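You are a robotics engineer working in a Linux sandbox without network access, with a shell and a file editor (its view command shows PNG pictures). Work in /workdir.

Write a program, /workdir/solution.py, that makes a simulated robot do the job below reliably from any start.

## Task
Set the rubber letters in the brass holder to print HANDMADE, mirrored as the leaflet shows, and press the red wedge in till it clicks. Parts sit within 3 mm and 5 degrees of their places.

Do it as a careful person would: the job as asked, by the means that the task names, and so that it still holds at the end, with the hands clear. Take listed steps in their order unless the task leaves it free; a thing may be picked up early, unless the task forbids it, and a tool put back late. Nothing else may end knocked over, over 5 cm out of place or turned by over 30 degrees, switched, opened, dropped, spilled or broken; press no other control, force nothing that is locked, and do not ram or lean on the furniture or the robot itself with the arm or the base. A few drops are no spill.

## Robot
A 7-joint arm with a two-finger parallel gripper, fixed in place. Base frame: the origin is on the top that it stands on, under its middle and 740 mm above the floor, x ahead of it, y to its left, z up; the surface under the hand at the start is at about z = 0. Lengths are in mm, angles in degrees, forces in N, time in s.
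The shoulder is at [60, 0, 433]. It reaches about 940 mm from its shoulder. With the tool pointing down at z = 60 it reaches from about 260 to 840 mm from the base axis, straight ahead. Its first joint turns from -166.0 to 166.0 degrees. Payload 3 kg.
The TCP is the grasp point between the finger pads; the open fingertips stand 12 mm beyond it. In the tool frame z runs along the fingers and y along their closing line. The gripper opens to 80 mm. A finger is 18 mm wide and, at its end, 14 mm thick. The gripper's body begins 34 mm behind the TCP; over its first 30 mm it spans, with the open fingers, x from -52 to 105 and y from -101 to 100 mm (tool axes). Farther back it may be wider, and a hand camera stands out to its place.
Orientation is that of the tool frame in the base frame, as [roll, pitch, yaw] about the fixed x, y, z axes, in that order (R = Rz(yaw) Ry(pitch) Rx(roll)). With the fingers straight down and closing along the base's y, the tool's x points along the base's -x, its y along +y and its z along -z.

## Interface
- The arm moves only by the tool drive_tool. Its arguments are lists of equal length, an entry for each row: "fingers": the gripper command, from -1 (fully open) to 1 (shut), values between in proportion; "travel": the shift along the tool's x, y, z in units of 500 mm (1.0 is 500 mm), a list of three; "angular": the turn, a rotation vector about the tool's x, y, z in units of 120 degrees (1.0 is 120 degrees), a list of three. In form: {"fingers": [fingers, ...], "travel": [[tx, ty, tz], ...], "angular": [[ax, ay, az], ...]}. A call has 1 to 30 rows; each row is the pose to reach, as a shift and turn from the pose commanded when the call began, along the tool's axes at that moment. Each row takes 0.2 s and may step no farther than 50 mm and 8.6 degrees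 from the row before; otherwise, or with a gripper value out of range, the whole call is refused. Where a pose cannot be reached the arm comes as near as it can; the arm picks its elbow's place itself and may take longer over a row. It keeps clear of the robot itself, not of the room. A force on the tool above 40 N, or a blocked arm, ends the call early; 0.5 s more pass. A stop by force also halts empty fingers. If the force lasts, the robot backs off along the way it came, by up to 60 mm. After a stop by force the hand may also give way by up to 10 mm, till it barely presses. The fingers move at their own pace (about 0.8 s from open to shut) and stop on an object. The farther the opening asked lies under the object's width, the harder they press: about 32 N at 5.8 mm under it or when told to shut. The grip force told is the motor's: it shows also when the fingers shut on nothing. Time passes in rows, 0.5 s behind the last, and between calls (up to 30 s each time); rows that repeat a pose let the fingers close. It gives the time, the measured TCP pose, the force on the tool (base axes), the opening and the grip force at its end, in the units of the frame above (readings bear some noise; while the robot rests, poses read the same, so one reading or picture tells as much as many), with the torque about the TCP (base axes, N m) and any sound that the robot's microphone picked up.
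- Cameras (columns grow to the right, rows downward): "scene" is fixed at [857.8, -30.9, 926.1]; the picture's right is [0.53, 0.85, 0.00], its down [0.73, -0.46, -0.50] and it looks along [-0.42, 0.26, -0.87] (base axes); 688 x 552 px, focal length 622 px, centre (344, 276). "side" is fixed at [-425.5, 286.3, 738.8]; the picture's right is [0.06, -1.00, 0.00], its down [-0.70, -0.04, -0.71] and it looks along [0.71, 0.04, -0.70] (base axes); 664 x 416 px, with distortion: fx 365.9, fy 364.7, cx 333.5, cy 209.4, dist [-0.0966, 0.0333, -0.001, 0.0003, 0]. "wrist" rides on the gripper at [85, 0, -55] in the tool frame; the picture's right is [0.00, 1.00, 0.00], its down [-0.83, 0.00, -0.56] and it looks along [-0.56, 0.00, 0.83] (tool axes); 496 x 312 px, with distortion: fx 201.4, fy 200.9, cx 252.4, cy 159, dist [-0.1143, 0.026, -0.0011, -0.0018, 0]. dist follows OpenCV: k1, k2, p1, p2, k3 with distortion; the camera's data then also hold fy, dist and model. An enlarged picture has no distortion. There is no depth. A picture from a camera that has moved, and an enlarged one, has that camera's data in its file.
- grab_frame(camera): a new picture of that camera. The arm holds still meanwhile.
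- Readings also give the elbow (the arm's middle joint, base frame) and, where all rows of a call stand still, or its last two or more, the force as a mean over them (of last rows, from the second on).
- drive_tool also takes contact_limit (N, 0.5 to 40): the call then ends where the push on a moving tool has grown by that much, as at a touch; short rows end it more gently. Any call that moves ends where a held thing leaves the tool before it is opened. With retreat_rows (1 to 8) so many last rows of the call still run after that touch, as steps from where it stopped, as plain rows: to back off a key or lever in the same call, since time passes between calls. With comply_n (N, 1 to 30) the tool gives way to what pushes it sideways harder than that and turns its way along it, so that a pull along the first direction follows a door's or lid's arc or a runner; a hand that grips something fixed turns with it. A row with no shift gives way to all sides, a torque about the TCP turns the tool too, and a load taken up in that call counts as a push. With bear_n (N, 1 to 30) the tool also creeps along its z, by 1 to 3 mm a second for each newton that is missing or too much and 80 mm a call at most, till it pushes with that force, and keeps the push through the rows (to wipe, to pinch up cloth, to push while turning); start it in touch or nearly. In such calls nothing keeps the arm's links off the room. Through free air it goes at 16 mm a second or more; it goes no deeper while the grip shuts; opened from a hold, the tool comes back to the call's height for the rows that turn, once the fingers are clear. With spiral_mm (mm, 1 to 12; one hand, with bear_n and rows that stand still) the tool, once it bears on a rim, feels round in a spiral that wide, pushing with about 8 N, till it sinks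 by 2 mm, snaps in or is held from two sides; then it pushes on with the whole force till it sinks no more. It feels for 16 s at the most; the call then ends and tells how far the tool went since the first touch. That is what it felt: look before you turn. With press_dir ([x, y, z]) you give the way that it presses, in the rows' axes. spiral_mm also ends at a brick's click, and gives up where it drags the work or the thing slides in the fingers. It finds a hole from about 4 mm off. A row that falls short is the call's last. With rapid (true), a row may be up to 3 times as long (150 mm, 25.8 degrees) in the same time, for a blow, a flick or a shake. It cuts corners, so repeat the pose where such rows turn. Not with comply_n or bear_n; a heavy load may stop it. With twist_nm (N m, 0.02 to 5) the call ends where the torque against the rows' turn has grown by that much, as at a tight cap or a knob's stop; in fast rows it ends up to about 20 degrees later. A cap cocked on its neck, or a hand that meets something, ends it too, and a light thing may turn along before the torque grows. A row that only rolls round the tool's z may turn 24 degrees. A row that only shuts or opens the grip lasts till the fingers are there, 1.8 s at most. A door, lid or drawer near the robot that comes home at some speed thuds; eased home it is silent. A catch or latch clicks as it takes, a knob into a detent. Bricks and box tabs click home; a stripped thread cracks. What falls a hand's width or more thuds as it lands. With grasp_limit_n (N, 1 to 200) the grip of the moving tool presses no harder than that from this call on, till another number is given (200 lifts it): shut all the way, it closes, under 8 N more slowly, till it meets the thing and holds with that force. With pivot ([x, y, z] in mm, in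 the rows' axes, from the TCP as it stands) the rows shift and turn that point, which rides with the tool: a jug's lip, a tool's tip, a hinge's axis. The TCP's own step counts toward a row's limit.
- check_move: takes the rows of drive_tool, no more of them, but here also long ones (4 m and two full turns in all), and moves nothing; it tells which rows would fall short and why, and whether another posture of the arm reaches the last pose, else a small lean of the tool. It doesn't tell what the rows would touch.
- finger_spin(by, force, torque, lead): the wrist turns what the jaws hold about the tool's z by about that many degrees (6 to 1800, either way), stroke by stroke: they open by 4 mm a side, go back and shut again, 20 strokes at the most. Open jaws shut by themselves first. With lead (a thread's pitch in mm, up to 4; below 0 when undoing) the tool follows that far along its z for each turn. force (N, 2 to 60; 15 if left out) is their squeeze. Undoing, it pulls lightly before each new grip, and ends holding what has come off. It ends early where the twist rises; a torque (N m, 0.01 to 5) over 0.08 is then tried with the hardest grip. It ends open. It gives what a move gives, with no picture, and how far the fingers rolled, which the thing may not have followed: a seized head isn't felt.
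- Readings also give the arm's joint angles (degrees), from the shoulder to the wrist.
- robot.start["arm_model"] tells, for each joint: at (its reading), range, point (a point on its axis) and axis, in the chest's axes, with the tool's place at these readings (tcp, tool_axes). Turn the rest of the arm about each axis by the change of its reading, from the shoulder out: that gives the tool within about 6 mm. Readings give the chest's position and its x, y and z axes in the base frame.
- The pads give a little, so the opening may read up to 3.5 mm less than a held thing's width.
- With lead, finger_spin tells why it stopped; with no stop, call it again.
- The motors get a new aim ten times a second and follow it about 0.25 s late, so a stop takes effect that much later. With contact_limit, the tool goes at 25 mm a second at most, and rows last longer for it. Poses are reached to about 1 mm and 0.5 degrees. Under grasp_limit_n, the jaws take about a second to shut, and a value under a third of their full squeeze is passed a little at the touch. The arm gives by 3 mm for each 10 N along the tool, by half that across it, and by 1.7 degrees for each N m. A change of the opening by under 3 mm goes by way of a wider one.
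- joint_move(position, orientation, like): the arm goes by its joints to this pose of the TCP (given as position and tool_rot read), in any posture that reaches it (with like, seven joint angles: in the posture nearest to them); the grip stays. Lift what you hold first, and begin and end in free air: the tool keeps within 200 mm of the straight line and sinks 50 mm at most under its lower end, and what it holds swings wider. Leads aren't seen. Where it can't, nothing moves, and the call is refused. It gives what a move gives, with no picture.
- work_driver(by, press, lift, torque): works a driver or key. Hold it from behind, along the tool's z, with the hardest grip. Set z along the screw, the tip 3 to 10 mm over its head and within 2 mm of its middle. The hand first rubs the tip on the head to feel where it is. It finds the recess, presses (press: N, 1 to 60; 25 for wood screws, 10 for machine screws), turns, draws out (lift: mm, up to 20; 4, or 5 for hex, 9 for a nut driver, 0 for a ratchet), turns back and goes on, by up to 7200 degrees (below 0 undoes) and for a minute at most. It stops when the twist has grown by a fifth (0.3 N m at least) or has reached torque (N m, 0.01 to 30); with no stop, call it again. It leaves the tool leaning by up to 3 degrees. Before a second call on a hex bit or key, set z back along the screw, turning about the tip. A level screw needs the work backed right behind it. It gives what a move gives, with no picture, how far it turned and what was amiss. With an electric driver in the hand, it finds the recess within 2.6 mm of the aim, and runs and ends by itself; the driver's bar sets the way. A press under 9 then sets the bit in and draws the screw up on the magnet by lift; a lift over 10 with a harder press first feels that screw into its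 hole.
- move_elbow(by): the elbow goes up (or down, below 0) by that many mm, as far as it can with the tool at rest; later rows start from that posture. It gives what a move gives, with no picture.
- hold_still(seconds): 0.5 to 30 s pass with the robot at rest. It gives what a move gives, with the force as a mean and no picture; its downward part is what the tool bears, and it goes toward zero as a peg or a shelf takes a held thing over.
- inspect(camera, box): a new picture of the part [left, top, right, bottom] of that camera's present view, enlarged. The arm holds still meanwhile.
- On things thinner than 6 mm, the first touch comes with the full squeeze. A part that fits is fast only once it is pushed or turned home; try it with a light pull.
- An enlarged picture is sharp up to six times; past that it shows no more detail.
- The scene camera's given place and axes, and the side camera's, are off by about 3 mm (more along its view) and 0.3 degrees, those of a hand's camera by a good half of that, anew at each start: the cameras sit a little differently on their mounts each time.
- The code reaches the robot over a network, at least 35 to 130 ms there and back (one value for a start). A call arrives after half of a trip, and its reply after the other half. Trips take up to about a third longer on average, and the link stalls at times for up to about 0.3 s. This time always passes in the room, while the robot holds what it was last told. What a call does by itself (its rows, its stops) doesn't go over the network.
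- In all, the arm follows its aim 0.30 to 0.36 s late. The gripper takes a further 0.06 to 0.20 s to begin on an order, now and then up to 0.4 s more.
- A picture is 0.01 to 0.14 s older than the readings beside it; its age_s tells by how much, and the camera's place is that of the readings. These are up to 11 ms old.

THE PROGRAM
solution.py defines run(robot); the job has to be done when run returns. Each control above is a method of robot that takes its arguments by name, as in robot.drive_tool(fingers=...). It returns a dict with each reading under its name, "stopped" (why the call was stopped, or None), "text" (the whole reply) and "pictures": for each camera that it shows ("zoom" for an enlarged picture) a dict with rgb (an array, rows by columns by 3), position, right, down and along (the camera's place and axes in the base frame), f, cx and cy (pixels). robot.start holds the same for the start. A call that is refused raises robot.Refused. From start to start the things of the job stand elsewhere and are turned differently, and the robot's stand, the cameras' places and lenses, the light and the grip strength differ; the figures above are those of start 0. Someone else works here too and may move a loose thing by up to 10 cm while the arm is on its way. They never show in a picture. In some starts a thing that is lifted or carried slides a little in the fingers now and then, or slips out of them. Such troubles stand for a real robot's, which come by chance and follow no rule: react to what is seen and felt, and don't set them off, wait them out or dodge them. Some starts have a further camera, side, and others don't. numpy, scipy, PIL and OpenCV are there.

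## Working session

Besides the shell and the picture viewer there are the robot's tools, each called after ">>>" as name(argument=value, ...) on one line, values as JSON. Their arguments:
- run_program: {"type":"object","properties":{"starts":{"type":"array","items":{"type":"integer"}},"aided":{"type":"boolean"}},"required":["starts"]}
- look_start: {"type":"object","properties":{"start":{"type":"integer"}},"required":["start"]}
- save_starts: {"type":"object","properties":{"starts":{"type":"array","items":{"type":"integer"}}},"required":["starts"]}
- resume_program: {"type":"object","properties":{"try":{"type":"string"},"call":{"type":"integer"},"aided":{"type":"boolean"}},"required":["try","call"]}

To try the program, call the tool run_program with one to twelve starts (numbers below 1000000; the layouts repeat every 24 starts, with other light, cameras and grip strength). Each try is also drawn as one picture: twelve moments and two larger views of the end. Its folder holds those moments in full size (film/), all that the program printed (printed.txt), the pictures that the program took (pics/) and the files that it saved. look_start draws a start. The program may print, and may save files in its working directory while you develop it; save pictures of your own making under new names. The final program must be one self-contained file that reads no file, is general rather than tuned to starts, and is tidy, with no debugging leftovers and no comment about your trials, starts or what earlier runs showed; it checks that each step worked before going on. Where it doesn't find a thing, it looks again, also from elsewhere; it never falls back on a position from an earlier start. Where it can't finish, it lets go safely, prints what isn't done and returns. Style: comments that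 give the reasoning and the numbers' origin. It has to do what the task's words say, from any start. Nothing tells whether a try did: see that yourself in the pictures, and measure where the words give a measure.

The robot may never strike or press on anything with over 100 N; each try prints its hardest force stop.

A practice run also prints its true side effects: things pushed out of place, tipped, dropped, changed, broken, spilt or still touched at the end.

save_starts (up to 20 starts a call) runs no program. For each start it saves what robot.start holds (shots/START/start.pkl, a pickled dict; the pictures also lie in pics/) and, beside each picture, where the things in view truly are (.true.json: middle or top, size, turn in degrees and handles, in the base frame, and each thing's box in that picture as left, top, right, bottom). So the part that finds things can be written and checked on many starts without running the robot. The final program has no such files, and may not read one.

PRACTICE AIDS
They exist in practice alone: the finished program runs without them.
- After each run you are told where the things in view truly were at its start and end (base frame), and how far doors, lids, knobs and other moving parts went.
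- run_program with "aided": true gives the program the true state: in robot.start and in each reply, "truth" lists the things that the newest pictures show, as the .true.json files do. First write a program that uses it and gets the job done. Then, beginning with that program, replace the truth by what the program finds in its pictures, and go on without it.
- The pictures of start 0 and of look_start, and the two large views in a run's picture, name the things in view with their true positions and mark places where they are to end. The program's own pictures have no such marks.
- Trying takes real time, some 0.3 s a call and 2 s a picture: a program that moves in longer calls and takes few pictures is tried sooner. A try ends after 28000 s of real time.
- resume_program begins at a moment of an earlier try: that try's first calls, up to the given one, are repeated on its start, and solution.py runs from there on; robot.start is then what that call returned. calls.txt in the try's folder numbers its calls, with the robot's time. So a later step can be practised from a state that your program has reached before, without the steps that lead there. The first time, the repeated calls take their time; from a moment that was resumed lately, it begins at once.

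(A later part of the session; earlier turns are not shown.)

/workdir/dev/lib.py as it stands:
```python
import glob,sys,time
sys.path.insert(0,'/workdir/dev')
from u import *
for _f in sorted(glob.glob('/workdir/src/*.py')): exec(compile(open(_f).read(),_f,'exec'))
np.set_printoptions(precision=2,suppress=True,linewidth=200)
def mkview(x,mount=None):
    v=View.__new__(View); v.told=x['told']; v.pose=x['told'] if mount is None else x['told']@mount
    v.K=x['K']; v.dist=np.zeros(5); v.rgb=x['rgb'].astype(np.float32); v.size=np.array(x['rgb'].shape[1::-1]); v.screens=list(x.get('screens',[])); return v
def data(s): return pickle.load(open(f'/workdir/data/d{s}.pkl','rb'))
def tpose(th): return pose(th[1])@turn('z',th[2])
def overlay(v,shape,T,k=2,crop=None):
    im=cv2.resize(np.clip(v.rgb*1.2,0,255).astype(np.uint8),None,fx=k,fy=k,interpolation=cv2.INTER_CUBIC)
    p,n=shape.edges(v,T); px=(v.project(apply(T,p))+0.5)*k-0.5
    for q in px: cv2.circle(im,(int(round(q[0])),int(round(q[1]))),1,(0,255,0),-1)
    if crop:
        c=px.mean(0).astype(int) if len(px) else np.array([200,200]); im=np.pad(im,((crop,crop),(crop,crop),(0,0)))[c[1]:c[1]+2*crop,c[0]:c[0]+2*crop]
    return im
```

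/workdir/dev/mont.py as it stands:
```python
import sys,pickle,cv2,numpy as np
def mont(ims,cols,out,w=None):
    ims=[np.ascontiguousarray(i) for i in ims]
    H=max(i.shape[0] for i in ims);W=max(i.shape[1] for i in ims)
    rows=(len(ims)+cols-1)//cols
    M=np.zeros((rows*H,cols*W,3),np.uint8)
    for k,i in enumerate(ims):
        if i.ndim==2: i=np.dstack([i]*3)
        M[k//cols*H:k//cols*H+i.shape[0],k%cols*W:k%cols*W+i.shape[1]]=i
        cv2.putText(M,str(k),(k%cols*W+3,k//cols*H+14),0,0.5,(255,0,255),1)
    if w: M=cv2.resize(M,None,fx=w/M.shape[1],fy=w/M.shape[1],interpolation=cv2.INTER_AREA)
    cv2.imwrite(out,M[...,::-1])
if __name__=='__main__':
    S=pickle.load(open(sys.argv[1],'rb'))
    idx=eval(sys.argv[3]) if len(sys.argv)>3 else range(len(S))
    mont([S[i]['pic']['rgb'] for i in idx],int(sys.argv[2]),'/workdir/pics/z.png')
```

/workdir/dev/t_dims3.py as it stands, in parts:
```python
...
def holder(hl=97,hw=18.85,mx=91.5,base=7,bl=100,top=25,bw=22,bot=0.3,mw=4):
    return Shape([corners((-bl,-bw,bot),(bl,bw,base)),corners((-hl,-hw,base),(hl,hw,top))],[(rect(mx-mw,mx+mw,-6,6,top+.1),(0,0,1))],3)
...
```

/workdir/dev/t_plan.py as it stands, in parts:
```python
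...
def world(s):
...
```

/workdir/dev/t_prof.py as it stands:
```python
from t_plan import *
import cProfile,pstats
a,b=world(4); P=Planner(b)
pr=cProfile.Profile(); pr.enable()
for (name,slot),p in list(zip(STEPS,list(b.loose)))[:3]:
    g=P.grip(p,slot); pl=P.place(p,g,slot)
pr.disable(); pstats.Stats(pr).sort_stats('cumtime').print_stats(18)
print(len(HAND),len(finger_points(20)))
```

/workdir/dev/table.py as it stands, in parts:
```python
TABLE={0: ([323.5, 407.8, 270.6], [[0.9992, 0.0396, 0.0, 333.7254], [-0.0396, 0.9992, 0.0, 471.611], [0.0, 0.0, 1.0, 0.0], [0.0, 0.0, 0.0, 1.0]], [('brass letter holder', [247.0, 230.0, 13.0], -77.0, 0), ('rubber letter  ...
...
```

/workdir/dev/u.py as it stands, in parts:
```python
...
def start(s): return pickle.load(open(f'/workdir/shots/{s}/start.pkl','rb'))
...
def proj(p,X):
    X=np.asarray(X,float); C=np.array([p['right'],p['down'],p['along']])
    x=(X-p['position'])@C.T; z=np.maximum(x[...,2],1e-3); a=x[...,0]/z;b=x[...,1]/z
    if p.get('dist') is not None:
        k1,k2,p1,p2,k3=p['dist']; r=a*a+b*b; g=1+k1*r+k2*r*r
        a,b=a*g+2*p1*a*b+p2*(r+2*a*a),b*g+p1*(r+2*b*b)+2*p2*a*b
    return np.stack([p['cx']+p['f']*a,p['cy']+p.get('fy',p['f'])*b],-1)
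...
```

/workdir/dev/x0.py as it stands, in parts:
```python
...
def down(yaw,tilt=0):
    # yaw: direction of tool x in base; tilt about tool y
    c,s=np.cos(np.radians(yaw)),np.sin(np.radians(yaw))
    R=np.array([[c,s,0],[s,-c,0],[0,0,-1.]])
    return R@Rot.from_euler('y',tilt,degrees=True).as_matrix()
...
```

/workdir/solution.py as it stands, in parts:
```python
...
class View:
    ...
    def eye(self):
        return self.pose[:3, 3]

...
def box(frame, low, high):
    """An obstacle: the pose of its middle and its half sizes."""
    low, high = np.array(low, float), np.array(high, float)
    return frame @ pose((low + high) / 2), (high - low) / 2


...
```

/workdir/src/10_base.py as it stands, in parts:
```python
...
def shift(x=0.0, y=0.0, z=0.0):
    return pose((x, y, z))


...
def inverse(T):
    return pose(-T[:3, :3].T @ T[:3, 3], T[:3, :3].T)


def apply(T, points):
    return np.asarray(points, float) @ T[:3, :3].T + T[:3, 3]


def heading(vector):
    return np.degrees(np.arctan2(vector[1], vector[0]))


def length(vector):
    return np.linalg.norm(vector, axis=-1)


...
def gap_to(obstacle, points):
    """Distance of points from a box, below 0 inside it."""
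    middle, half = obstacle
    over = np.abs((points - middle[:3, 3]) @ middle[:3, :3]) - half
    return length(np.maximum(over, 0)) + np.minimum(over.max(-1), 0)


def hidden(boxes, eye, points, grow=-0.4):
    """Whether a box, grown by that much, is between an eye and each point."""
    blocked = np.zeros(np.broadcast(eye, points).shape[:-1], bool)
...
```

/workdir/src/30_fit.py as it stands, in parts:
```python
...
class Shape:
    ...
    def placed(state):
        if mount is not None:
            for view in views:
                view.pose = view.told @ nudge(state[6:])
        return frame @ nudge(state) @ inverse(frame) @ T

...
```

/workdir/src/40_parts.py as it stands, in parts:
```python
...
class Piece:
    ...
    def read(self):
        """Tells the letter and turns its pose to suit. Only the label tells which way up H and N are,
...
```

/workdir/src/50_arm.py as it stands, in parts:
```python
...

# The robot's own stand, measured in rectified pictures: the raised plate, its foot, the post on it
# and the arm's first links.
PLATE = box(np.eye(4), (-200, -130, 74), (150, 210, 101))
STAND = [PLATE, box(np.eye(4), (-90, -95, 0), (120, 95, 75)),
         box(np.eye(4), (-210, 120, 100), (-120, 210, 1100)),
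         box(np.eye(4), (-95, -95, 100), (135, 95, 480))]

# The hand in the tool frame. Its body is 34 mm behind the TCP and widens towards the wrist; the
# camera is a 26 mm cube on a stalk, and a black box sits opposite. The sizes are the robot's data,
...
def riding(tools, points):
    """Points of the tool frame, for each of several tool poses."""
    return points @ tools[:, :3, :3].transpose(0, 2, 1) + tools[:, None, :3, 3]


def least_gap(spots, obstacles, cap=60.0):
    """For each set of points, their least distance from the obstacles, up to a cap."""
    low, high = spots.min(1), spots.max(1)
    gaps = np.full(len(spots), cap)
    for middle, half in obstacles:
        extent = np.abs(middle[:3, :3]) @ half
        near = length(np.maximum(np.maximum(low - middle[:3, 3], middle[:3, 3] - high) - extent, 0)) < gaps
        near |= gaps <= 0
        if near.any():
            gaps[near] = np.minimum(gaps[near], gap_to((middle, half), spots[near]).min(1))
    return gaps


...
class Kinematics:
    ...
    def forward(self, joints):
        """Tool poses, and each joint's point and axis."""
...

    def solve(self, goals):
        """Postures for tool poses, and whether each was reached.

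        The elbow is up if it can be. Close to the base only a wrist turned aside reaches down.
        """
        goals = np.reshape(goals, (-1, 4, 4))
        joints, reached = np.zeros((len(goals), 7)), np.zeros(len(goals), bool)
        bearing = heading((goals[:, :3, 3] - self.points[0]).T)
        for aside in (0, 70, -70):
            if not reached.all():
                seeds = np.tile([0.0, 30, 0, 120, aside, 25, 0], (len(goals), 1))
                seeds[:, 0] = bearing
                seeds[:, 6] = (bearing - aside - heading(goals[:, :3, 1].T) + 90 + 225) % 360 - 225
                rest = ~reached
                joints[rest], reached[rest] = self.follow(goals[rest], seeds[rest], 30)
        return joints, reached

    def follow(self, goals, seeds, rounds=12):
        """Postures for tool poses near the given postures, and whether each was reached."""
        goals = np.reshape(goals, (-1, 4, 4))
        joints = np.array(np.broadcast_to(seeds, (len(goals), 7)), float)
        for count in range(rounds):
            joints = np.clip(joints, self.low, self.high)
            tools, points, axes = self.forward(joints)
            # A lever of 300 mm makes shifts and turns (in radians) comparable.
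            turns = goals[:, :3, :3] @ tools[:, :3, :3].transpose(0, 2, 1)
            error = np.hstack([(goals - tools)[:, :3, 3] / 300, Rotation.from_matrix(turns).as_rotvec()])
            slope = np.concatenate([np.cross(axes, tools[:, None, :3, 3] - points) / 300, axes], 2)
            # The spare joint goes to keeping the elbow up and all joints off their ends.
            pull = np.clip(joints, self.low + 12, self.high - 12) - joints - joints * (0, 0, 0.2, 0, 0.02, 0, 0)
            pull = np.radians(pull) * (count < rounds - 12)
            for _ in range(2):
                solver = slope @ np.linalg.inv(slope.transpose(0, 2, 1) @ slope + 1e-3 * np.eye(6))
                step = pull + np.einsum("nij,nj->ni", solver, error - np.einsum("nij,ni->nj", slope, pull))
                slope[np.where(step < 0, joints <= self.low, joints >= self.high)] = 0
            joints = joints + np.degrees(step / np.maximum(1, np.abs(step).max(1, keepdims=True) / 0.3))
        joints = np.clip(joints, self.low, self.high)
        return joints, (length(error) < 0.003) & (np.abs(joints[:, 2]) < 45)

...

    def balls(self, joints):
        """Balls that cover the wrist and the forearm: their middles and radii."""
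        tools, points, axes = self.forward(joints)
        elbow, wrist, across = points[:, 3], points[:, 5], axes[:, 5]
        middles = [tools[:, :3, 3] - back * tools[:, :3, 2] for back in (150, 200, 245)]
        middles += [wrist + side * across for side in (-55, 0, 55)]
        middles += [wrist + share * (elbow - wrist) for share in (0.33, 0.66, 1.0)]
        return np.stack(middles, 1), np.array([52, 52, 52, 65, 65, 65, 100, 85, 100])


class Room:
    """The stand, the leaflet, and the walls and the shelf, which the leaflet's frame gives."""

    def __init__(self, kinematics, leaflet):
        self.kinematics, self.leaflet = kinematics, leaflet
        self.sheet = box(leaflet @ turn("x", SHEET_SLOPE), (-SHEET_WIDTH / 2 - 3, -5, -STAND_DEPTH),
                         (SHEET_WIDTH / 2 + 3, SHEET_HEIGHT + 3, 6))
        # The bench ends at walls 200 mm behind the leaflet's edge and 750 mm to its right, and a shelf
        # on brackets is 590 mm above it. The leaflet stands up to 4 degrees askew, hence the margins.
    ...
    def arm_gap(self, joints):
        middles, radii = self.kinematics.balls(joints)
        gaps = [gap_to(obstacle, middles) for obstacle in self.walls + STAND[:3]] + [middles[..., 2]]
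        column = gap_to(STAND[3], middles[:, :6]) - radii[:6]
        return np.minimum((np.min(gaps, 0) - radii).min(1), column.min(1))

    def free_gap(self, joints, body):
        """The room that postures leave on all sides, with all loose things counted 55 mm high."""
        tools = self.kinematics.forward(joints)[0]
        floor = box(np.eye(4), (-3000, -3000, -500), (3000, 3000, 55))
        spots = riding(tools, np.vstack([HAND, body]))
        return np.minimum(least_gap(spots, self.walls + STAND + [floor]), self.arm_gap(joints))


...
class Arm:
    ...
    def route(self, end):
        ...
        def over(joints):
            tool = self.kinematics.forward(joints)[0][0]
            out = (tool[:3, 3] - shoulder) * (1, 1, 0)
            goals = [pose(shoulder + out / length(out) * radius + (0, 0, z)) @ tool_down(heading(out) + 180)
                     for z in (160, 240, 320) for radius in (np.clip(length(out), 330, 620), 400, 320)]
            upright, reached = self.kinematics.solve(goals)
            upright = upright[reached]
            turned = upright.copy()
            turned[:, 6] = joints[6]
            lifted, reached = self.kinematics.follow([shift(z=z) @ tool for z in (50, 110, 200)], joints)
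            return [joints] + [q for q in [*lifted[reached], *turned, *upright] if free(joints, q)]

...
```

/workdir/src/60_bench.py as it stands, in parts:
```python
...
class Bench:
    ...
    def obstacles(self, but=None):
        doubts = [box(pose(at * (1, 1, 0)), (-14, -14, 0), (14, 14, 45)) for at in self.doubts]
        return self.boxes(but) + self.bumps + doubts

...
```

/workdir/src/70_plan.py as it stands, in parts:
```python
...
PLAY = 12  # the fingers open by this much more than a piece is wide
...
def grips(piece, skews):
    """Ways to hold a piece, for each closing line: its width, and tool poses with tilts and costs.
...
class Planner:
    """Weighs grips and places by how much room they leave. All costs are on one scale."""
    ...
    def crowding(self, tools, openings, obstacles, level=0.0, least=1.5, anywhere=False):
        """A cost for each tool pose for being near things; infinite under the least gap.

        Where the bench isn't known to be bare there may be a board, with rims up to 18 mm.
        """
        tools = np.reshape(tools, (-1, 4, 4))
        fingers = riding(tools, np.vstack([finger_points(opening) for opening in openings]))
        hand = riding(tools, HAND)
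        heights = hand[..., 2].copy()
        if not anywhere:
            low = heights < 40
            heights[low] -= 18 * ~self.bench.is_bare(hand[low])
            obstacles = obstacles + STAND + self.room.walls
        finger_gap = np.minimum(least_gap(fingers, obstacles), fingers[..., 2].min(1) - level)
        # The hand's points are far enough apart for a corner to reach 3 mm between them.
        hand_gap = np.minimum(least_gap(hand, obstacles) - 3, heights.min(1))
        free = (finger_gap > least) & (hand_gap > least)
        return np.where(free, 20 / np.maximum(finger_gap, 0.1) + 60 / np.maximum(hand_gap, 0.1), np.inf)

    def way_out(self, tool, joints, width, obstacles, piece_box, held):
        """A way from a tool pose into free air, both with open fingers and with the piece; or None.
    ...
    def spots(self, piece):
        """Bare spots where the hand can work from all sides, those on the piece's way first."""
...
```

```bash
cd /workdir; python3 - <<'E'
import re
p='src/10_base.py'; s=open(p).read()
s=s.replace('''    middle, half = obstacle
    over = np.abs((points - middle[:3, 3]) @ middle[:3, :3]) - half
    return length(np.maximum(over, 0)) + np.minimum(over.max(-1), 0)
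''','''    middle, half = obstacle
    local = inverse(middle)[:3].astype(np.float32)
    flat = np.moveaxis(points, -1, 0).reshape(3, -1).astype(np.float32, copy=False)
    over = np.abs(local[:, :3] @ flat + local[:, 3:]) - np.float32(half)[:, None]
    gaps = np.sqrt((np.maximum(over, 0) ** 2).sum(0)) + np.minimum(over.max(0), 0)
    return gaps.reshape(np.shape(points)[:-1])
''')
open(p,'w').write(s)
p='src/50_arm.py'; s=open(p).read()
s=s.replace('''    return points @ tools[:, :3, :3].transpose(0, 2, 1) + tools[:, None, :3, 3]
''','''    tools = tools.astype(np.float32)
    return (tools[:, :3, :3] @ np.float32(points.T) + tools[:, :3, 3:]).transpose(0, 2, 1)
''')
s=s.replace('''    for middle, half in obstacles:
        extent = np.abs(middle[:3, :3]) @ half
        near = length(np.maximum(np.maximum(low - middle[:3, 3], middle[:3, 3] - high) - extent, 0)) < gaps
        near |= gaps <= 0
        if near.any():
            gaps[near] = np.minimum(gaps[near], gap_to((middle, half), spots[near]).min(1))
''','''    for middle, half in obstacles:
        # Bounding boxes, in the obstacle's axes, pass over the sets that cannot be any nearer.
        over = np.abs(apply(inverse(middle), (low + high) / 2)) - (high - low) / 2 @ np.abs(middle[:3, :3]) - half
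        near = length(np.maximum(over, 0)) <= np.maximum(gaps, 0)
        if near.any():
            gaps[near] = np.minimum(gaps[near], gap_to((middle, half), spots[near]).min(1))
''')
open(p,'w').write(s)
p='src/70_plan.py'; s=open(p).read()
s=s.replace("least_gap(fingers, obstacles), fingers","least_gap(fingers, obstacles, 15.0), fingers").replace("least_gap(hand, obstacles) - 3","least_gap(hand, obstacles, 40.0) - 3")
open(p,'w').write(s)
E
cd dev; OMP_NUM_THREADS=1 python3 t_prof.py | cut -c1-160 | head -22
cat > t_p2.py <<'E'
from t_plan import *
s,k=int(sys.argv[1]),int(sys.argv[2])
a,b=world(s); P=Planner(b)
for (name,slot),p in list(zip(STEPS,list(b.loose)))[:k]:
    p.pose=b.holder@slot; b.loose.remove(p); b.placed.append(p)
p=b.loose[0]; slot=STEPS[k][1]; print(p.t, apply(inverse(a.room.leaflet),p.centre))
obs=b.obstacles(p)
for width,tools,tilts,costs in grips(p,(0,)):
    c=P.crowding(tools,[width,width+PLAY],obs,p.level); ok=np.isfinite(c)
    print('line',(inverse(p.pose)@tools[0])[:3,1],width)
    for t in np.unique(tilts[ok]):
        i=np.argmin(np.where(tilts==t,costs+c,np.inf)); J,r=a.kinematics.solve(tools[i])
        w=r[0] and P.way_out(tools[i],J[0],width,obs,p.box,inverse(tools[i])@p.pose)
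        print('  ',t,round(costs[i],1),round(c[i],1),r,J[0].round(0),a.room.arm_gap(J).round(0),bool(w))
E
OMP_NUM_THREADS=1 python3 t_p2.py 0 4;  OMP_NUM_THREADS=1 python3 t_p2.py 3 7
```

```text
         372158 function calls in 4.913 seconds

   Ordered by: cumulative time
   List reduced from 206 to 18 due to restriction <18>

   ncalls  tottime  percall  cumtime  percall filename:lineno(function)
        3    0.002    0.001    4.537    1.512 /workdir/src/70_plan.py:169(grip)
        3    0.003    0.001    2.321    0.774 /workdir/src/70_plan.py:188(grip_for)
       33    0.043    0.001    2.268    0.069 /workdir/src/70_plan.py:74(crowding)
       87    0.281    0.003    2.154    0.025 /workdir/src/50_arm.py:51(least_gap)
      495    1.119    0.002    1.579    0.003 /workdir/src/10_base.py:84(gap_to)
       26    0.367    0.014    1.565    0.060 /workdir/src/50_arm.py:113(follow)
       12    0.002    0.000    1.160    0.097 /workdir/src/50_arm.py:96(solve)
       15    0.647    0.043    0.974    0.065 /workdir/src/70_plan.py:16(grips)
        6    0.000    0.000    0.769    0.128 /workdir/src/70_plan.py:118(slot_place)
        9    0.003    0.000    0.577    0.064 /workdir/src/70_plan.py:93(way_out)
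      699    0.374    0.001    0.530    0.001 /workdir/src/50_arm.py:83(forward)
     9704    0.466    0.000    0.466    0.000 {method 'reduce' of 'numpy.ufunc' objects}
        3    0.000    0.000    0.376    0.125 /workdir/src/70_plan.py:159(place)
      111    0.218    0.002    0.221    0.002 /workdir/src/50_arm.py:45(riding)
     2544    0.205    0.000    0.205    0.000 {method 'reshape' of 'numpy.ndarray' objects}
('rubber letter d', [-102.0, 318.0, 10.0], 9.0, 90) [-429.29 -170.74   10.  ]
line [-0.  1.  0.] 20.0
   20 25.6 33.4 [ True] [ 73.  49.  25. 152.  -5. -15.  86.] [-2.] False
   30 25.0 21.1 [ True] [ 56.  56.  34. 151.  -4. -11.  74.] [22.] True
   40 35.4 15.8 [ True] [ 43.  63.  39. 150.  -1.  -5.  63.] [15.] False
line [0. 0. 1.] 36.0
   -20 19.9 18.2 [False] [  39.   69.   47.  147. -142.   52.  105.] [-12.] False
   -10 34.1 38.7 [ True] [123.  45.  -4. 152.   2. -27.  20.] [-59.] False
   0 26.8 27.9 [ True] [117.  42.  -0. 150.   0. -11.  18.] [-50.] False
   10 20.6 9.3 [ True] [112.  39.   4. 147.   3.   4.  13.] [-23.] False
   20 22.5 9.3 [ True] [111.  39.   4. 142.   8.  19.   8.] [-12.] False
   30 24.9 10.4 [ True] [111.  41.   3. 134.   9.  34.   6.] [-10.] False
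   40 28.4 9.8 [ True] [110.  45.   3. 126.   9.  48.   5.] [-4.] False
   45 30.6 11.1 [ True] [110.  47.   3. 122.   9.  55.   5.] [-1.] False
   50 30.4 14.6 [ True] [110.  49.   2. 118.   9.  62.   5.] [2.] False
line [ 0. -1. -0.] 20.0
   -20 52.0 38.2 [ True] [ 74.  47.  26. 153.  -5. -15. -92.] [-9.] False
line [ 0. -0. -1.] 36.0
   -30 24.9 10.4 [ True] [ 111.   41.    3.  134.    9.   34. -174.] [-10.] False
   -20 22.5 9.3 [ True] [ 111.   39.    4.  142.    8.   19. -172.] [-12.] False
   -10 17.4 10.6 [ True] [ 112.   39.    4.  147.    3.    4. -167.] [-23.] False
   0 15.9 8.6 [ True] [ 117.   41.   -0.  151.    0.  -12. -162.] [-55.] False
   10 17.4 9.8 [ True] [147.  45. -15. 134. 142.   7.  76.] [-139.] False
   20 22.5 12.6 [ True] [  94.   41.   15.  140. -150.   23.  -26.] [-12.] False
('rubber letter h', [108.0, 487.0, 18.0], -150.0, 0) [-253.79   68.24   18.  ]
line [1. 0. 0.] 20.0
line [0. 1. 0.] 20.0
   40 29.4 32.8 [ True] [148.  68. -41. 136.  11. -11. -93.] [-97.] False
   45 25.6 10.0 [ True] [154.  73. -43. 135.  13. -10. -89.] [-108.] False
   50 23.9 6.7 [ True] [ 141.   74.  -26.  113.  103.  -24. -181.] [-78.] False
line [-1. -0.  0.] 20.0
line [-0. -1.  0.] 20.0
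   -40 25.6 8.9 [ True] [147.  67. -41. 136.  10. -11.  86.] [-93.] False
   -30 19.7 8.6 [ True] [134.  58. -35. 135.   5. -12.  79.] [-57.] False
   -20 27.5 11.8 [ True] [119.  50. -26. 135.  -1.  -8.  74.] [-8.] False
```

```bash
cd /workdir; cat dev/u.py; python3 - <<'E'
import sys; sys.path.insert(0,'dev')
from u import *
import glob
ims=[]
for s in range(24):
    st=start(s); print(s,[(c,np.round(p['position']).tolist()) for c,p in st['pictures'].items() if c!='wrist'])
E
```

```text
import sys,pickle,cv2,numpy as np,json,glob
sys.path.insert(0,'/workdir/dev')
from mont import mont
def start(s): return pickle.load(open(f'/workdir/shots/{s}/start.pkl','rb'))
def truth(s):
    th={}
    for f in glob.glob(f'/workdir/shots/{s}/pics/*.true.json'):
        for t in json.load(open(f))['things']: th[(t['name'],tuple(t['centre']))]=t
    return list(th.values())
def proj(p,X):
    X=np.asarray(X,float); C=np.array([p['right'],p['down'],p['along']])
    x=(X-p['position'])@C.T; z=np.maximum(x[...,2],1e-3); a=x[...,0]/z;b=x[...,1]/z
    if p.get('dist') is not None:
        k1,k2,p1,p2,k3=p['dist']; r=a*a+b*b; g=1+k1*r+k2*r*r
        a,b=a*g+2*p1*a*b+p2*(r+2*a*a),b*g+p1*(r+2*b*b)+2*p2*a*b
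    return np.stack([p['cx']+p['f']*a,p['cy']+p.get('fy',p['f'])*b],-1)
def plane(p,o,u,v,ur,vr,k):
    U,V=np.meshgrid(np.arange(ur[0],ur[1],1/k),np.arange(vr[1],vr[0],-1/k))
    X=np.array(o)+U[...,None]*np.array(u)+V[...,None]*np.array(v)
    m=proj(p,X).astype(np.float32)
    return cv2.remap(p['rgb'],m[...,0],m[...,1],cv2.INTER_LINEAR)
def grid(im,ur,vr,k,step):
    im=im.copy()
    for u in np.arange(np.ceil(ur[0]/step)*step,ur[1],step):
        x=int(round((u-ur[0])*k)); im[::3,x]=(0,255,0); cv2.putText(im,'%g'%u,(x+1,im.shape[0]-3),0,0.33,(0,255,255),1)
    for v in np.arange(np.ceil(vr[0]/step)*step,vr[1],step):
        y=min(im.shape[0]-1,int(round((vr[1]-v)*k))); im[y,::3]=(0,255,0); cv2.putText(im,'%g'%v,(1,y-1),0,0.33,(0,255,255),1)
    return im
0 [('scene', [858.0, -31.0, 926.0]), ('side', [-426.0, 286.0, 739.0])]
1 [('scene', [-38.0, -855.0, 750.0]), ('side', [438.0, 383.0, 740.0])]
2 [('scene', [-235.0, 569.0, 817.0]), ('side', [-1108.0, 837.0, 870.0])]
3 [('scene', [220.0, -500.0, 556.0]), ('side', [-339.0, 273.0, 724.0])]
4 [('scene', [-34.0, 350.0, 803.0]), ('side', [632.0, -712.0, 908.0])]
5 [('scene', [-144.0, 1152.0, 977.0]), ('side', [-572.0, 1965.0, 1240.0])]
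6 [('scene', [848.0, -67.0, 859.0]), ('side', [-204.0, 45.0, 859.0])]
7 [('scene', [1054.0, 627.0, 569.0]), ('side', [281.0, -228.0, 569.0])]
8 [('scene', [911.0, -314.0, 663.0]), ('side', [-856.0, 506.0, 835.0])]
9 [('scene', [-98.0, 358.0, 732.0]), ('side', [745.0, -270.0, 1313.0])]
10 [('scene', [400.0, -500.0, 556.0]), ('side', [-200.0, 264.0, 786.0])]
11 [('scene', [-452.0, 235.0, 647.0]), ('side', [735.0, 8.0, 1081.0])]
12 [('scene', [874.0, -69.0, 895.0]), ('side', [-1065.0, 411.0, 1124.0])]
13 [('scene', [1008.0, -129.0, 822.0]), ('side', [-698.0, 273.0, 789.0])]
14 [('scene', [991.0, -198.0, 754.0]), ('side', [-733.0, 463.0, 935.0])]
15 [('scene', [-405.0, 352.0, 1093.0]), ('side', [984.0, -223.0, 843.0])]
16 [('scene', [-311.0, -925.0, 651.0]), ('side', [365.0, 363.0, 750.0])]
17 [('scene', [400.0, -500.0, 716.0]), ('side', [795.0, -155.0, 906.0])]
18 [('scene', [-272.0, 1292.0, 764.0]), ('side', [457.0, 1070.0, 1143.0])]
19 [('scene', [1008.0, -297.0, 686.0]), ('side', [-129.0, 364.0, 686.0])]
20 [('scene', [-82.0, -947.0, 926.0]), ('side', [253.0, 460.0, 831.0])]
21 [('scene', [997.0, -333.0, 797.0]), ('side', [-157.0, 371.0, 797.0])]
22 [('scene', [178.0, -180.0, 653.0]), ('side', [951.0, 550.0, 780.0])]
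23 [('scene', [1058.0, -207.0, 813.0]), ('side', [-695.0, 139.0, 883.0])]
```

View /workdir/start0/pics/000_side.png

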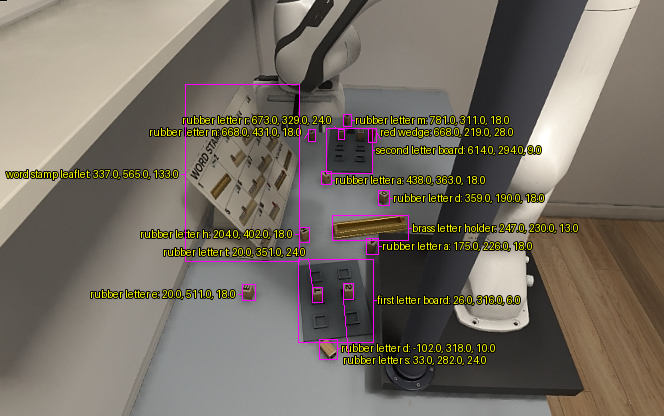

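```bash
cd /workdir; cat dev/mont.py; python3 - <<'E'
import sys; sys.path.insert(0,'dev')
from u import *
ims=[]
for s,c in [(0,'side'),(2,'side'),(5,'side'),(12,'side'),(11,'scene'),(3,'side')]:
    p=start(s)['pictures'][c]; im=p['rgb'].copy()
    for z in range(110,1300,120):
        a=np.linspace(0,6.28,40); X=np.c_[-165+25*np.cos(a),165+25*np.sin(a),a*0+z]
        for q in proj(p,X):
            if abs(q).max()<3000: cv2.circle(im,(int(q[0]),int(q[1])),0,(0,255,0),-1)
    ims.append(cv2.resize(im,(640,int(640*im.shape[0]/im.shape[1]))))
H=max(i.shape[0] for i in ims); ims=[np.pad(i,((0,H-i.shape[0]),(0,0),(0,0))) for i in ims]
cv2.imwrite('pics/z.png',np.vstack([np.hstack(ims[:3]),np.hstack(ims[3:])])[...,::-1])
E
```

```text
import sys,pickle,cv2,numpy as np
def mont(ims,cols,out,w=None):
    ims=[np.ascontiguousarray(i) for i in ims]
    H=max(i.shape[0] for i in ims);W=max(i.shape[1] for i in ims)
    rows=(len(ims)+cols-1)//cols
    M=np.zeros((rows*H,cols*W,3),np.uint8)
    for k,i in enumerate(ims):
        if i.ndim==2: i=np.dstack([i]*3)
        M[k//cols*H:k//cols*H+i.shape[0],k%cols*W:k%cols*W+i.shape[1]]=i
        cv2.putText(M,str(k),(k%cols*W+3,k//cols*H+14),0,0.5,(255,0,255),1)
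    if w: M=cv2.resize(M,None,fx=w/M.shape[1],fy=w/M.shape[1],interpolation=cv2.INTER_AREA)
    cv2.imwrite(out,M[...,::-1])
if __name__=='__main__':
    S=pickle.load(open(sys.argv[1],'rb'))
    idx=eval(sys.argv[3]) if len(sys.argv)>3 else range(len(S))
    mont([S[i]['pic']['rgb'] for i in idx],int(sys.argv[2]),'/workdir/pics/z.png')
```

View /workdir/pics/z.png

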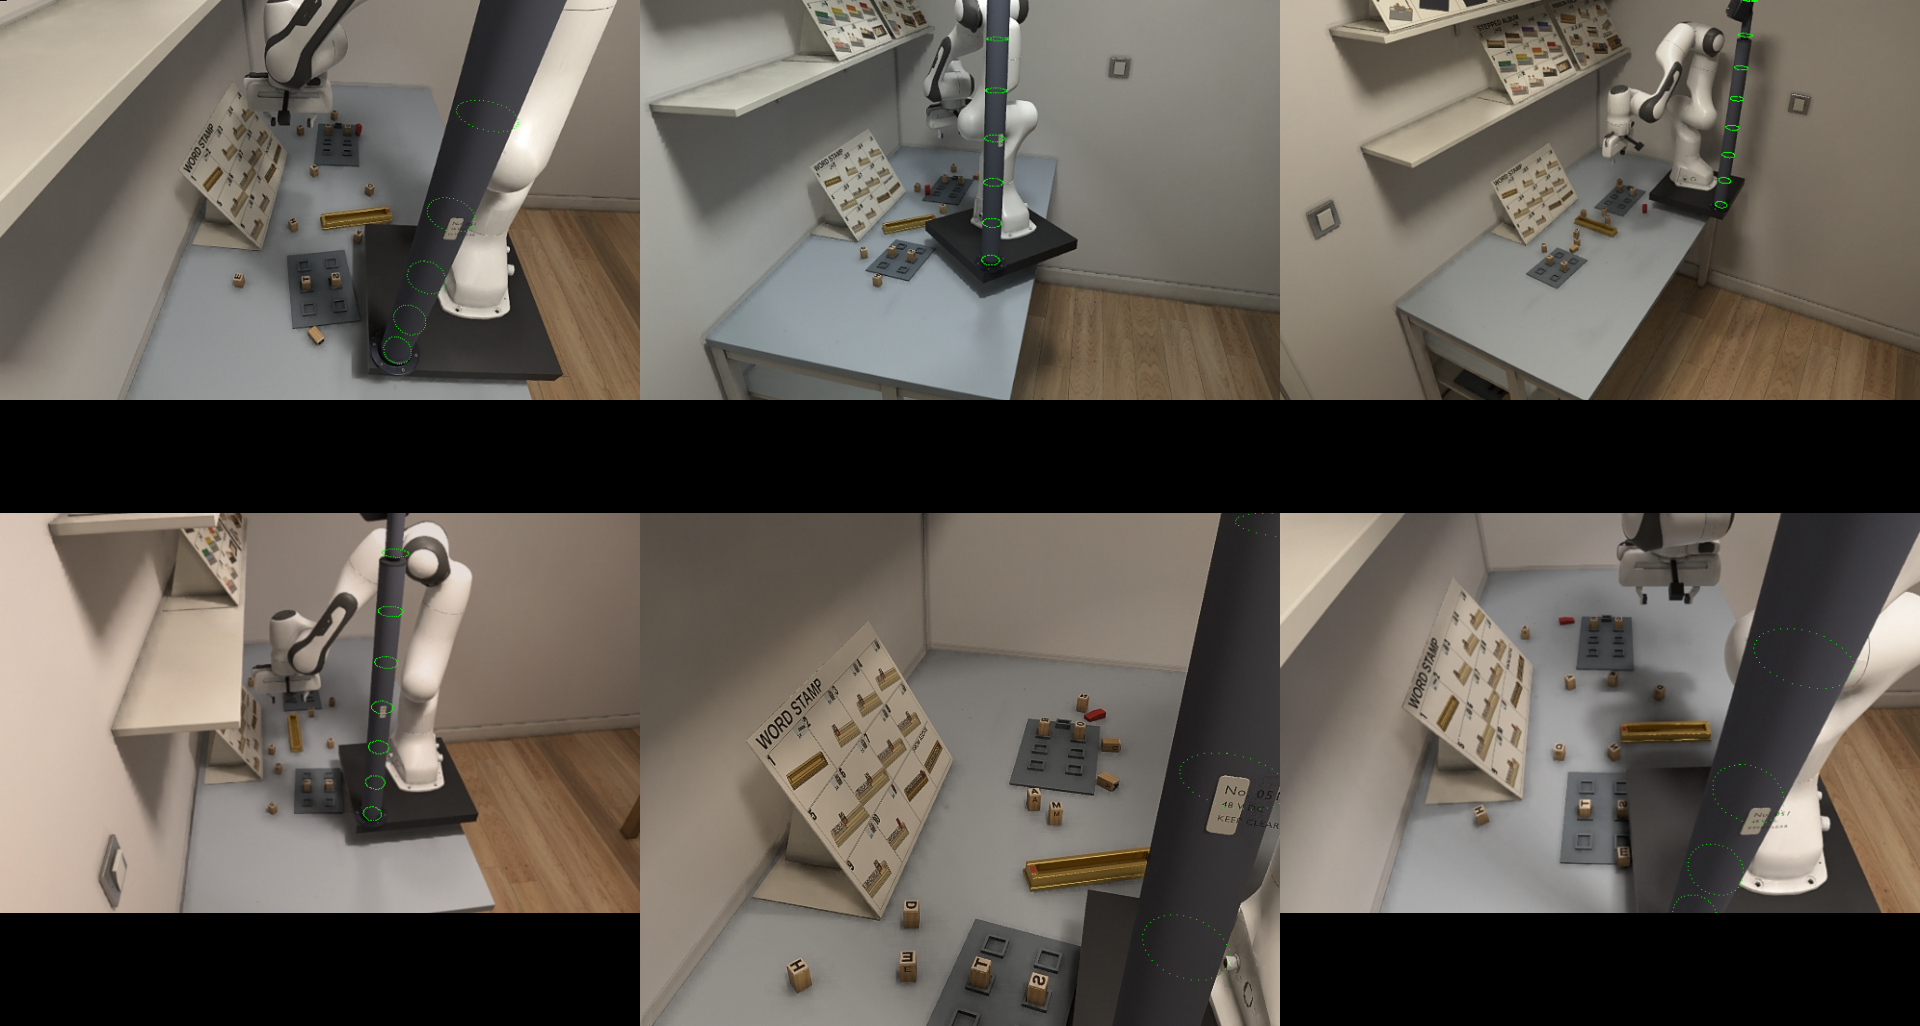

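```bash
cd /workdir; python3 - <<'E'
p='src/50_arm.py'; s=open(p).read()
s=s.replace('''# The robot's own stand, measured in rectified pictures: the raised plate, its foot, the post on it
# and the arm's first links.
PLATE = box(np.eye(4), (-200, -130, 74), (150, 210, 101))
STAND = [PLATE, box(np.eye(4), (-90, -95, 0), (120, 95, 75)),
         box(np.eye(4), (-210, 120, 100), (-120, 210, 1100)),
         box(np.eye(4), (-95, -95, 100), (135, 95, 480))]
''','''# The robot's own stand, measured in rectified pictures: the raised plate, its foot, the post on it
# with its head, and the arm's first links.
PLATE = box(np.eye(4), (-200, -130, 74), (150, 210, 101))
STAND = [PLATE, box(np.eye(4), (-90, -95, 0), (120, 95, 75)),
         box(shift(-165, 165), (-26, -26, 100), (26, 26, 880)),
         box(shift(-165, 165), (-80, -80, 880), (80, 80, 1100)),
         box(np.eye(4), (-95, -95, 100), (135, 95, 480))]
''')
a=s.index('    def solve(self, goals):'); b=s.index('    def follow(self')
s=s[:a]+'''    def solve(self, goals, swivel, aside):
        """Postures for tool poses with the elbow and the wrist turned about that far aside."""
        bearing = heading((goals[:, :3, 3] - self.points[0]).T)
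        seeds = np.tile([0.0, 30, swivel, 120, aside, 25, 0], (len(goals), 1))
        seeds[:, 0] = bearing - swivel
        seeds[:, 6] = (bearing - aside - heading(goals[:, :3, 1].T) + 90 + 225) % 360 - 225
        return self.follow(goals, seeds, 30)

'''+s[b:]
s=s.replace('''        joints = np.array(np.broadcast_to(seeds, (len(goals), 7)), float)
        for count''','''        joints = seeds = np.broadcast_to(seeds, (len(goals), 7))
        for count''')
s=s.replace('''            # The spare joint goes to keeping the elbow up and all joints off their ends.
            pull = np.clip(joints, self.low + 12, self.high - 12) - joints - joints * (0, 0, 0.2, 0, 0.02, 0, 0)
            pull = np.radians(pull) * (count < rounds - 12)
''','''            # The spare joint goes to keeping the elbow where it was and all joints off their ends.
            pull = np.clip(joints, self.low + 12, self.high - 12) - joints
            pull = np.radians(pull + (seeds - joints) * (0, 0, 0.2, 0, 0.02, 0, 0)) * (count < rounds - 12)
''')
a=s.index('    def balls(self'); b=s.index('class Room:')
s=s[:a]+'''    def balls(self, joints):
        """Balls that cover the wrist, the forearm and the elbow: their middles and radii."""
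        tools, points, axes = self.forward(joints)
        elbow, wrist = points[:, 3], points[:, 5]
        middles = [tools[:, :3, 3] - back * tools[:, :3, 2] for back in (150, 200, 245)]
        middles += [wrist + side * axes[:, 5] for side in (-55, 0, 55)]
        middles += [wrist + share * (elbow - wrist) for share in (0.33, 0.66)]
        middles += [elbow + side * axes[:, 3] for side in (-50, 50)]
        return np.stack(middles, 1), np.array([52, 52, 52, 65, 65, 65, 100, 85, 70, 70])


'''+s[b:]
s=s.replace('''self.walls + STAND[:3]] + [middles[..., 2]]
        column = gap_to(STAND[3], middles''','''self.walls + STAND[:-1]] + [middles[..., 2]]
        column = gap_to(STAND[-1], middles''')
s=s.replace('''    def free_gap(self, joints, body):''','''    def solve(self, goals):
        """Postures for tool poses, and whether each was reached with the arm in the clear.

        The elbow is up if it can be. Close to the base only a wrist turned aside reaches down.
        """
        goals = np.reshape(goals, (-1, 4, 4))
        joints, good = np.zeros((len(goals), 7)), np.zeros(len(goals), bool)
        for swivel, aside in ((0, 0), (30, 0), (-30, 0), (0, 70), (0, -70)):
            rest = ~good
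            if rest.any():
                joints[rest], good[rest] = self.kinematics.solve(goals[rest], swivel, aside)
                good[rest] &= self.arm_gap(joints[rest]) > 10
        return joints, good

    def free_gap(self, joints, body):''')
s=s.replace("self.kinematics.solve(goals)","self.room.solve(goals)")
open(p,'w').write(s)
p='src/70_plan.py'; s=open(p).read()
s=s.replace("self.kinematics.solve(","self.room.solve(")
open(p,'w').write(s)
E
sed -i 's/a.kinematics.solve/a.room.solve/' dev/t_p2.py; cd dev; python3 - <<'E'
from lib import *
m=start(0)['arm_model']; print(m)
E
export OMP_NUM_THREADS=1; (timeout 550 python3 t_plan.py "range(0,12)" > /tmp/p1.txt &) ; timeout 550 python3 t_plan.py "range(12,24)" > /tmp/p2.txt; sleep 5; cat /tmp/p1.txt /tmp/p2.txt
```

```text
{'at': [56.68, 4.48, 0.47, 139.9, -0.06, 35.62, 57.2], 'range': [[-164.0, 164.0], [-99.0, 99.0], [-164.0, 164.0], [6.0, 174.0], [-164.0, 164.0], [-33.0, 179.0], [-209.0, 119.0]], 'point': [[60.0, 0.0, 0.0], [60.0, 0.0, 0.0], [73.5, 20.6, 315.1], [118.2, 89.7, 308.6], [275.7, 334.0, 44.5], [275.7, 334.0, 44.5], [323.4, 408.0, -62.5]], 'axis': [[0.0, 0.0, 1.0], [-0.8356, 0.5493, 0.0], [0.0429, 0.0652, 0.997], [-0.8401, 0.5424, 0.0006], [0.3155, 0.4896, -0.8129], [-0.8406, 0.5417, 0.0], [0.0, 0.0, -1.0]], 'slides': [False, False, False, False, False, False, False], 'tcp': [323.4, 408.0, -162.5], 'tool_axes': [[-1.0, -0.0001, 0.0], [-0.0001, 1.0, 0.0], [0.0, 0.0, -1.0]]}
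0 E:y+0 D:y+0 A:y+0 M:y+30 D~:z+10>(132)y-30>(390)y+0>(40)y+0>(0) N:x+0>(264)y+45 A:y+20 H:y+0 w:y+0 26s
1 E:y+0 D:y+0 A:y+0 M:y+0/ D:y+0 N:y+0 A:y+0 H:y+0 w:y+0 14s
2 E:x+30>(390)y+0 D:y+0 A~:y-30>(177)y+0 M:y+0 D:y+0 N:y+20/ A:y+0/ H:y-10 w:y-10 20s
3 E:y+40 D:y+0 A:y-10 M:y+0 D:y+0 N:y-10 A:y+0 H:y+50K/>(127)y+0 w~:y+20>(106)y+0>(0)y+0>(0)y+0>(0) 32s
4 E:y+0 D:y+0 A:y+0 M:y+0 D:y+0 N:y+0 A:y+0 H:y+0 w:y+30 15s
5 E:y+0 D:y+0 A:y+0 M:y+0 D:y+0 N:y+0 A:y+0 H~:y-30>(141)y+0 w:x+30>(118)y+4 23s
6 E:y+0 D:y+0 A:y+0 M:y+0 D~:y+50 N~:y-30>(232)y+0 A:y+0 H:y+0 w:y+0 20s
7 E:y+0 D:y+0 A:y+0 M~:y-30>(261)y+0 D:y+0 N:y+0 A:y+0 H:y+0 w:y+0 16s
8 E:y+0 D:y+0 A:y+0 M:x+0>(141)y+0 D~:y+10>(266)y-0>(0)y-0>(0)y-0>(0) N:y+0 A:y+0 H:y-20 w:y+0 29s
9 E:y+0 D:y+0 A~:z-10>(111)y-30>(168)y+0 M:y+0 D:y-10 N~:y-20>(75)y-0>(40)y-0>(28)y-0>(28) A:y+0 H:y+0 w:x-30>(98)y-4 35s
12 E:y+0 D:y+0 A:y-20 M:y+20 D:y+0 N:y+0 A:y-10 H:y+0 w~:y-15>(218)y+4 17s
13 E:y+30 D:y+40K>(140)y+0 A~:y-20>(107)y-0>(0)y-0>(0)y-0>(0) M:y+0 D:y+0 N:y+0 A:y+0 H:y+0 w:y+0 30s
14 E:y+0 D:y+0 A:NOGRIP M:y+0 D:y+0 N:y+0 A:y+0 H:x-10>(82)y+0 w:y+0 18s
15 E:y+30 D:y+0 A:y+0 M:y-20 D:y+30/ N:y+0 A:y-10 H:y-10 w:y-10 14s
16 E:y+0 D:y+0 A:y+0 M:y+0 D:y+0 N:y+0 A:y-10 H:y+20 w:y+30 14s
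17 E:y+0 D:y+0 A:y+0 M~:y-30>(262)y+0 D:x+30>(219)y+0 N:y+30 A:y+0 H:y+0 w:y+0 19s
18 E:y+0 D:y+0 A~:y+50>(97)y+0 M:y+0 D:y+0 N:y+0 A:y+0 H:y+0 w:y+0 19s
19 E:y+0 D:y+0 A:y+0 M:y+0 D:y+0 N:y-20 A:y+0 H:y+0 w:y+0 16s
20 E:y+10 D:y+0 A:y+0 M:y-10 D:y-10 N:y+0 A:y+0 H:y+10/ w:y+30 14s
21 E:y+10 D:y+0 A:y+0 M:x-20>(102)y+0 D:y+40 N:y+0 A:y+0 H:y+0 w:y+0 19s
22 E:y+0 D:y+0 A:y+30 M:y+0 D:y+0 N:y+0 A:y+0 H:y+0 w:y+0 19s
23 E:y+30K>(541)y+0 D:y+0 A:y+0 M:y+0 D:y+0 N:y+0 A:y-10 H:y+20 w:y+30 25s
```

```bash
cd /workdir/dev; export OMP_NUM_THREADS=1; sed -i 's/grips(p,(0,))/grips(p,eval(sys.argv[3]))/' t_p2.py; python3 t_p2.py 14 2 "(0,15,-15)" | grep -v "^   -*[12]*0 " | head -70; cat /tmp/p1.txt | tail -2
```

```text
('rubber letter a', [718.0, 536.0, 18.0], -31.0, 0) [298.5   59.68  18.  ]
line [ 1. -0.  0.] 20.0
line [ 0.97 -0.26  0.  ] 24.494897427831777
line [0.97 0.26 0.  ] 24.494897427831777
line [-0.  1.  0.] 20.0
   30 19.3 5.0 [False] [   5.   93.   46.   69. -106.   12. -203.] [34.] False
   40 21.7 4.3 [False] [   4.   93.   45.   70. -102.    4. -203.] [27.] False
   45 22.7 4.1 [False] [   2.   93.   45.   73. -102.    2. -203.] [26.] False
   50 23.7 5.0 [False] [   6.   82.   35.   78.  -89.   -7. -203.] [63.] False
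line [0.26 0.97 0.  ] 24.49489742783178
   30 23.8 3.5 [False] [  -2.   93.   57.   76. -100.   28. -203.] [46.] False
   40 26.2 3.5 [False] [  -4.   93.   55.   78.  -96.   20. -203.] [58.] False
   45 27.2 4.1 [False] [  -4.   93.   55.   79.  -95.   16. -203.] [64.] False
   50 28.2 5.0 [False] [  -4.   93.   54.   80.  -93.   12. -203.] [69.] False
line [-0.26  0.97  0.  ] 24.49489742783178
   30 24.2 9.6 [False] [ 16.  93.  54.  38. -36.  69.  57.] [74.] False
   40 26.2 7.5 [False] [ 14.  93.  53.  38. -28.  73.  55.] [85.] False
   45 27.4 7.0 [False] [ 14.  93.  52.  38. -23.  75.  54.] [89.] False
   50 28.4 6.6 [False] [ 13.  93.  52.  38. -19.  77.  53.] [93.] False
line [-1.  0.  0.] 20.0
line [-0.97  0.26  0.  ] 24.494897427831777
line [-0.97 -0.26  0.  ] 24.494897427831777
line [ 0. -1.  0.] 20.0
   -40 25.6 8.9 [False] [  14.   93.   50.   38.  -20.   67. -116.] [93.] False
   -30 19.3 5.0 [False] [  22.   87.   31.   38.   -6.   61. -118.] [90.] False
line [-0.26 -0.97  0.  ] 24.49489742783178
   -40 30.1 8.9 [False] [  21.   88.   29.   38.   10.   59. -113.] [107.] False
   -30 23.8 4.1 [False] [  21.   88.   34.   38.   -7.   56. -106.] [91.] False
line [ 0.26 -0.97  0.  ] 24.49489742783178
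   -40 30.1 8.9 [False] [  14.   93.   54.   38.  -28.   73. -125.] [86.] False
   -30 24.2 9.6 [False] [  16.   93.   54.   38.  -36.   69. -123.] [74.] False
10 E:y+40 D:y+0 A:y+0 M:y+0 D:y+20 N:y+0 A:x+50>(278)y+0 H:y+0 w:y+0 15s
11 E:y-10 D~:y-30>(229)y+0 A~:y-30>(135)y+0 M:y+0 D:x+0>(90)y+0 N:y+30 A:y+0 H:y+0 w~:y-30 22s
```

```bash
cd /workdir/dev; export OMP_NUM_THREADS=1; python3 t_p2.py 14 2 "(30,-30,45)" | grep -v "^   -*[12]*0 " | head -70; python3 -c "
from table import TABLE; print(TABLE[14][1])"
```

```text
('rubber letter a', [718.0, 536.0, 18.0], -31.0, 0) [298.5   59.68  18.  ]
line [ 0.87 -0.5   0.  ] 27.320508075688775
line [0.87 0.5  0.  ] 27.320508075688775
line [ 0.71 -0.71  0.  ] 28.284271247461902
line [0.5  0.87 0.  ] 27.32050807568877
   30 28.7 5.5 [False] [  -2.   93.   59.   73.  -90.   32. -203.] [52.] False
   40 30.7 4.3 [False] [  -3.   93.   57.   76.  -87.   23. -203.] [63.] False
   45 31.7 4.1 [False] [  -4.   93.   56.   77.  -86.   18. -203.] [68.] False
   50 32.7 5.0 [False] [  -4.   93.   55.   78.  -84.   14. -203.] [73.] False
line [-0.5   0.87  0.  ] 27.32050807568877
line [0.71 0.71 0.  ] 28.284271247461902
   30 50.7 24.9 [False] [  -0.   93.   60.   69.  -81.   33. -203.] [60.] False
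   40 42.9 11.2 [False] [  -2.   93.   57.   72.  -78.   22. -203.] [70.] False
   45 39.1 10.9 [False] [  -2.   93.   55.   73.  -77.   17. -203.] [73.] False
   50 38.4 9.7 [False] [  -3.   93.   54.   74.  -76.   12. -203.] [77.] False
line [-0.87  0.5   0.  ] 27.320508075688775
line [-0.87 -0.5   0.  ] 27.320508075688775
line [-0.71  0.71  0.  ] 28.284271247461902
line [-0.5  -0.87  0.  ] 27.32050807568877
   -40 34.6 8.9 [False] [ 17.  93.  42.  38.  -4.  52. -99.] [95.] False
   -30 28.7 5.5 [False] [ 18.  93.  44.  38. -18.  51. -90.] [82.] False
line [ 0.5  -0.87  0.  ] 27.32050807568877
line [-0.71 -0.71  0.  ] 28.284271247461902
   -40 39.9 15.0 [False] [ 19.  93.  38.  38.   3.  43. -90.] [92.] False
   -30 50.7 24.9 [False] [ 19.  93.  42.  38. -16.  45. -77.] [85.] False
[[0.9992, 0.0401, 0.0, 417.3529], [-0.0401, 0.9992, 0.0, 488.3351], [0.0, 0.0, 1.0, 0.0], [0.0, 0.0, 0.0, 1.0]]
```

>>> look_start(start=14)

```text
time_s: 0.0
position: [482.5, 49.9, 343.3]
tool_rot: [180.0, 0.0, 179.9]
force: [0.0, -0.1, 0.0]
moment: [0.02, -0.02, 0.01]
opening: 79.9
gripper_force: 0.1
joint angles: [4.6, -13.7, 2.1, 148.0, 0.7, 45.7, 6.2]
elbow: [68.8, 5.6, 758.5]
chest position: [0.0, -0.1, 433.0]
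chest axes: [[1.0, -0.0004, 0.0], [0.0004, 1.0, 0.0], [0.0, 0.0, 1.0]]
pictures: runs/010_start14/pics/000_scene.png, runs/010_start14/pics/000_wrist.png, runs/010_start14/pics/000_side.png
```

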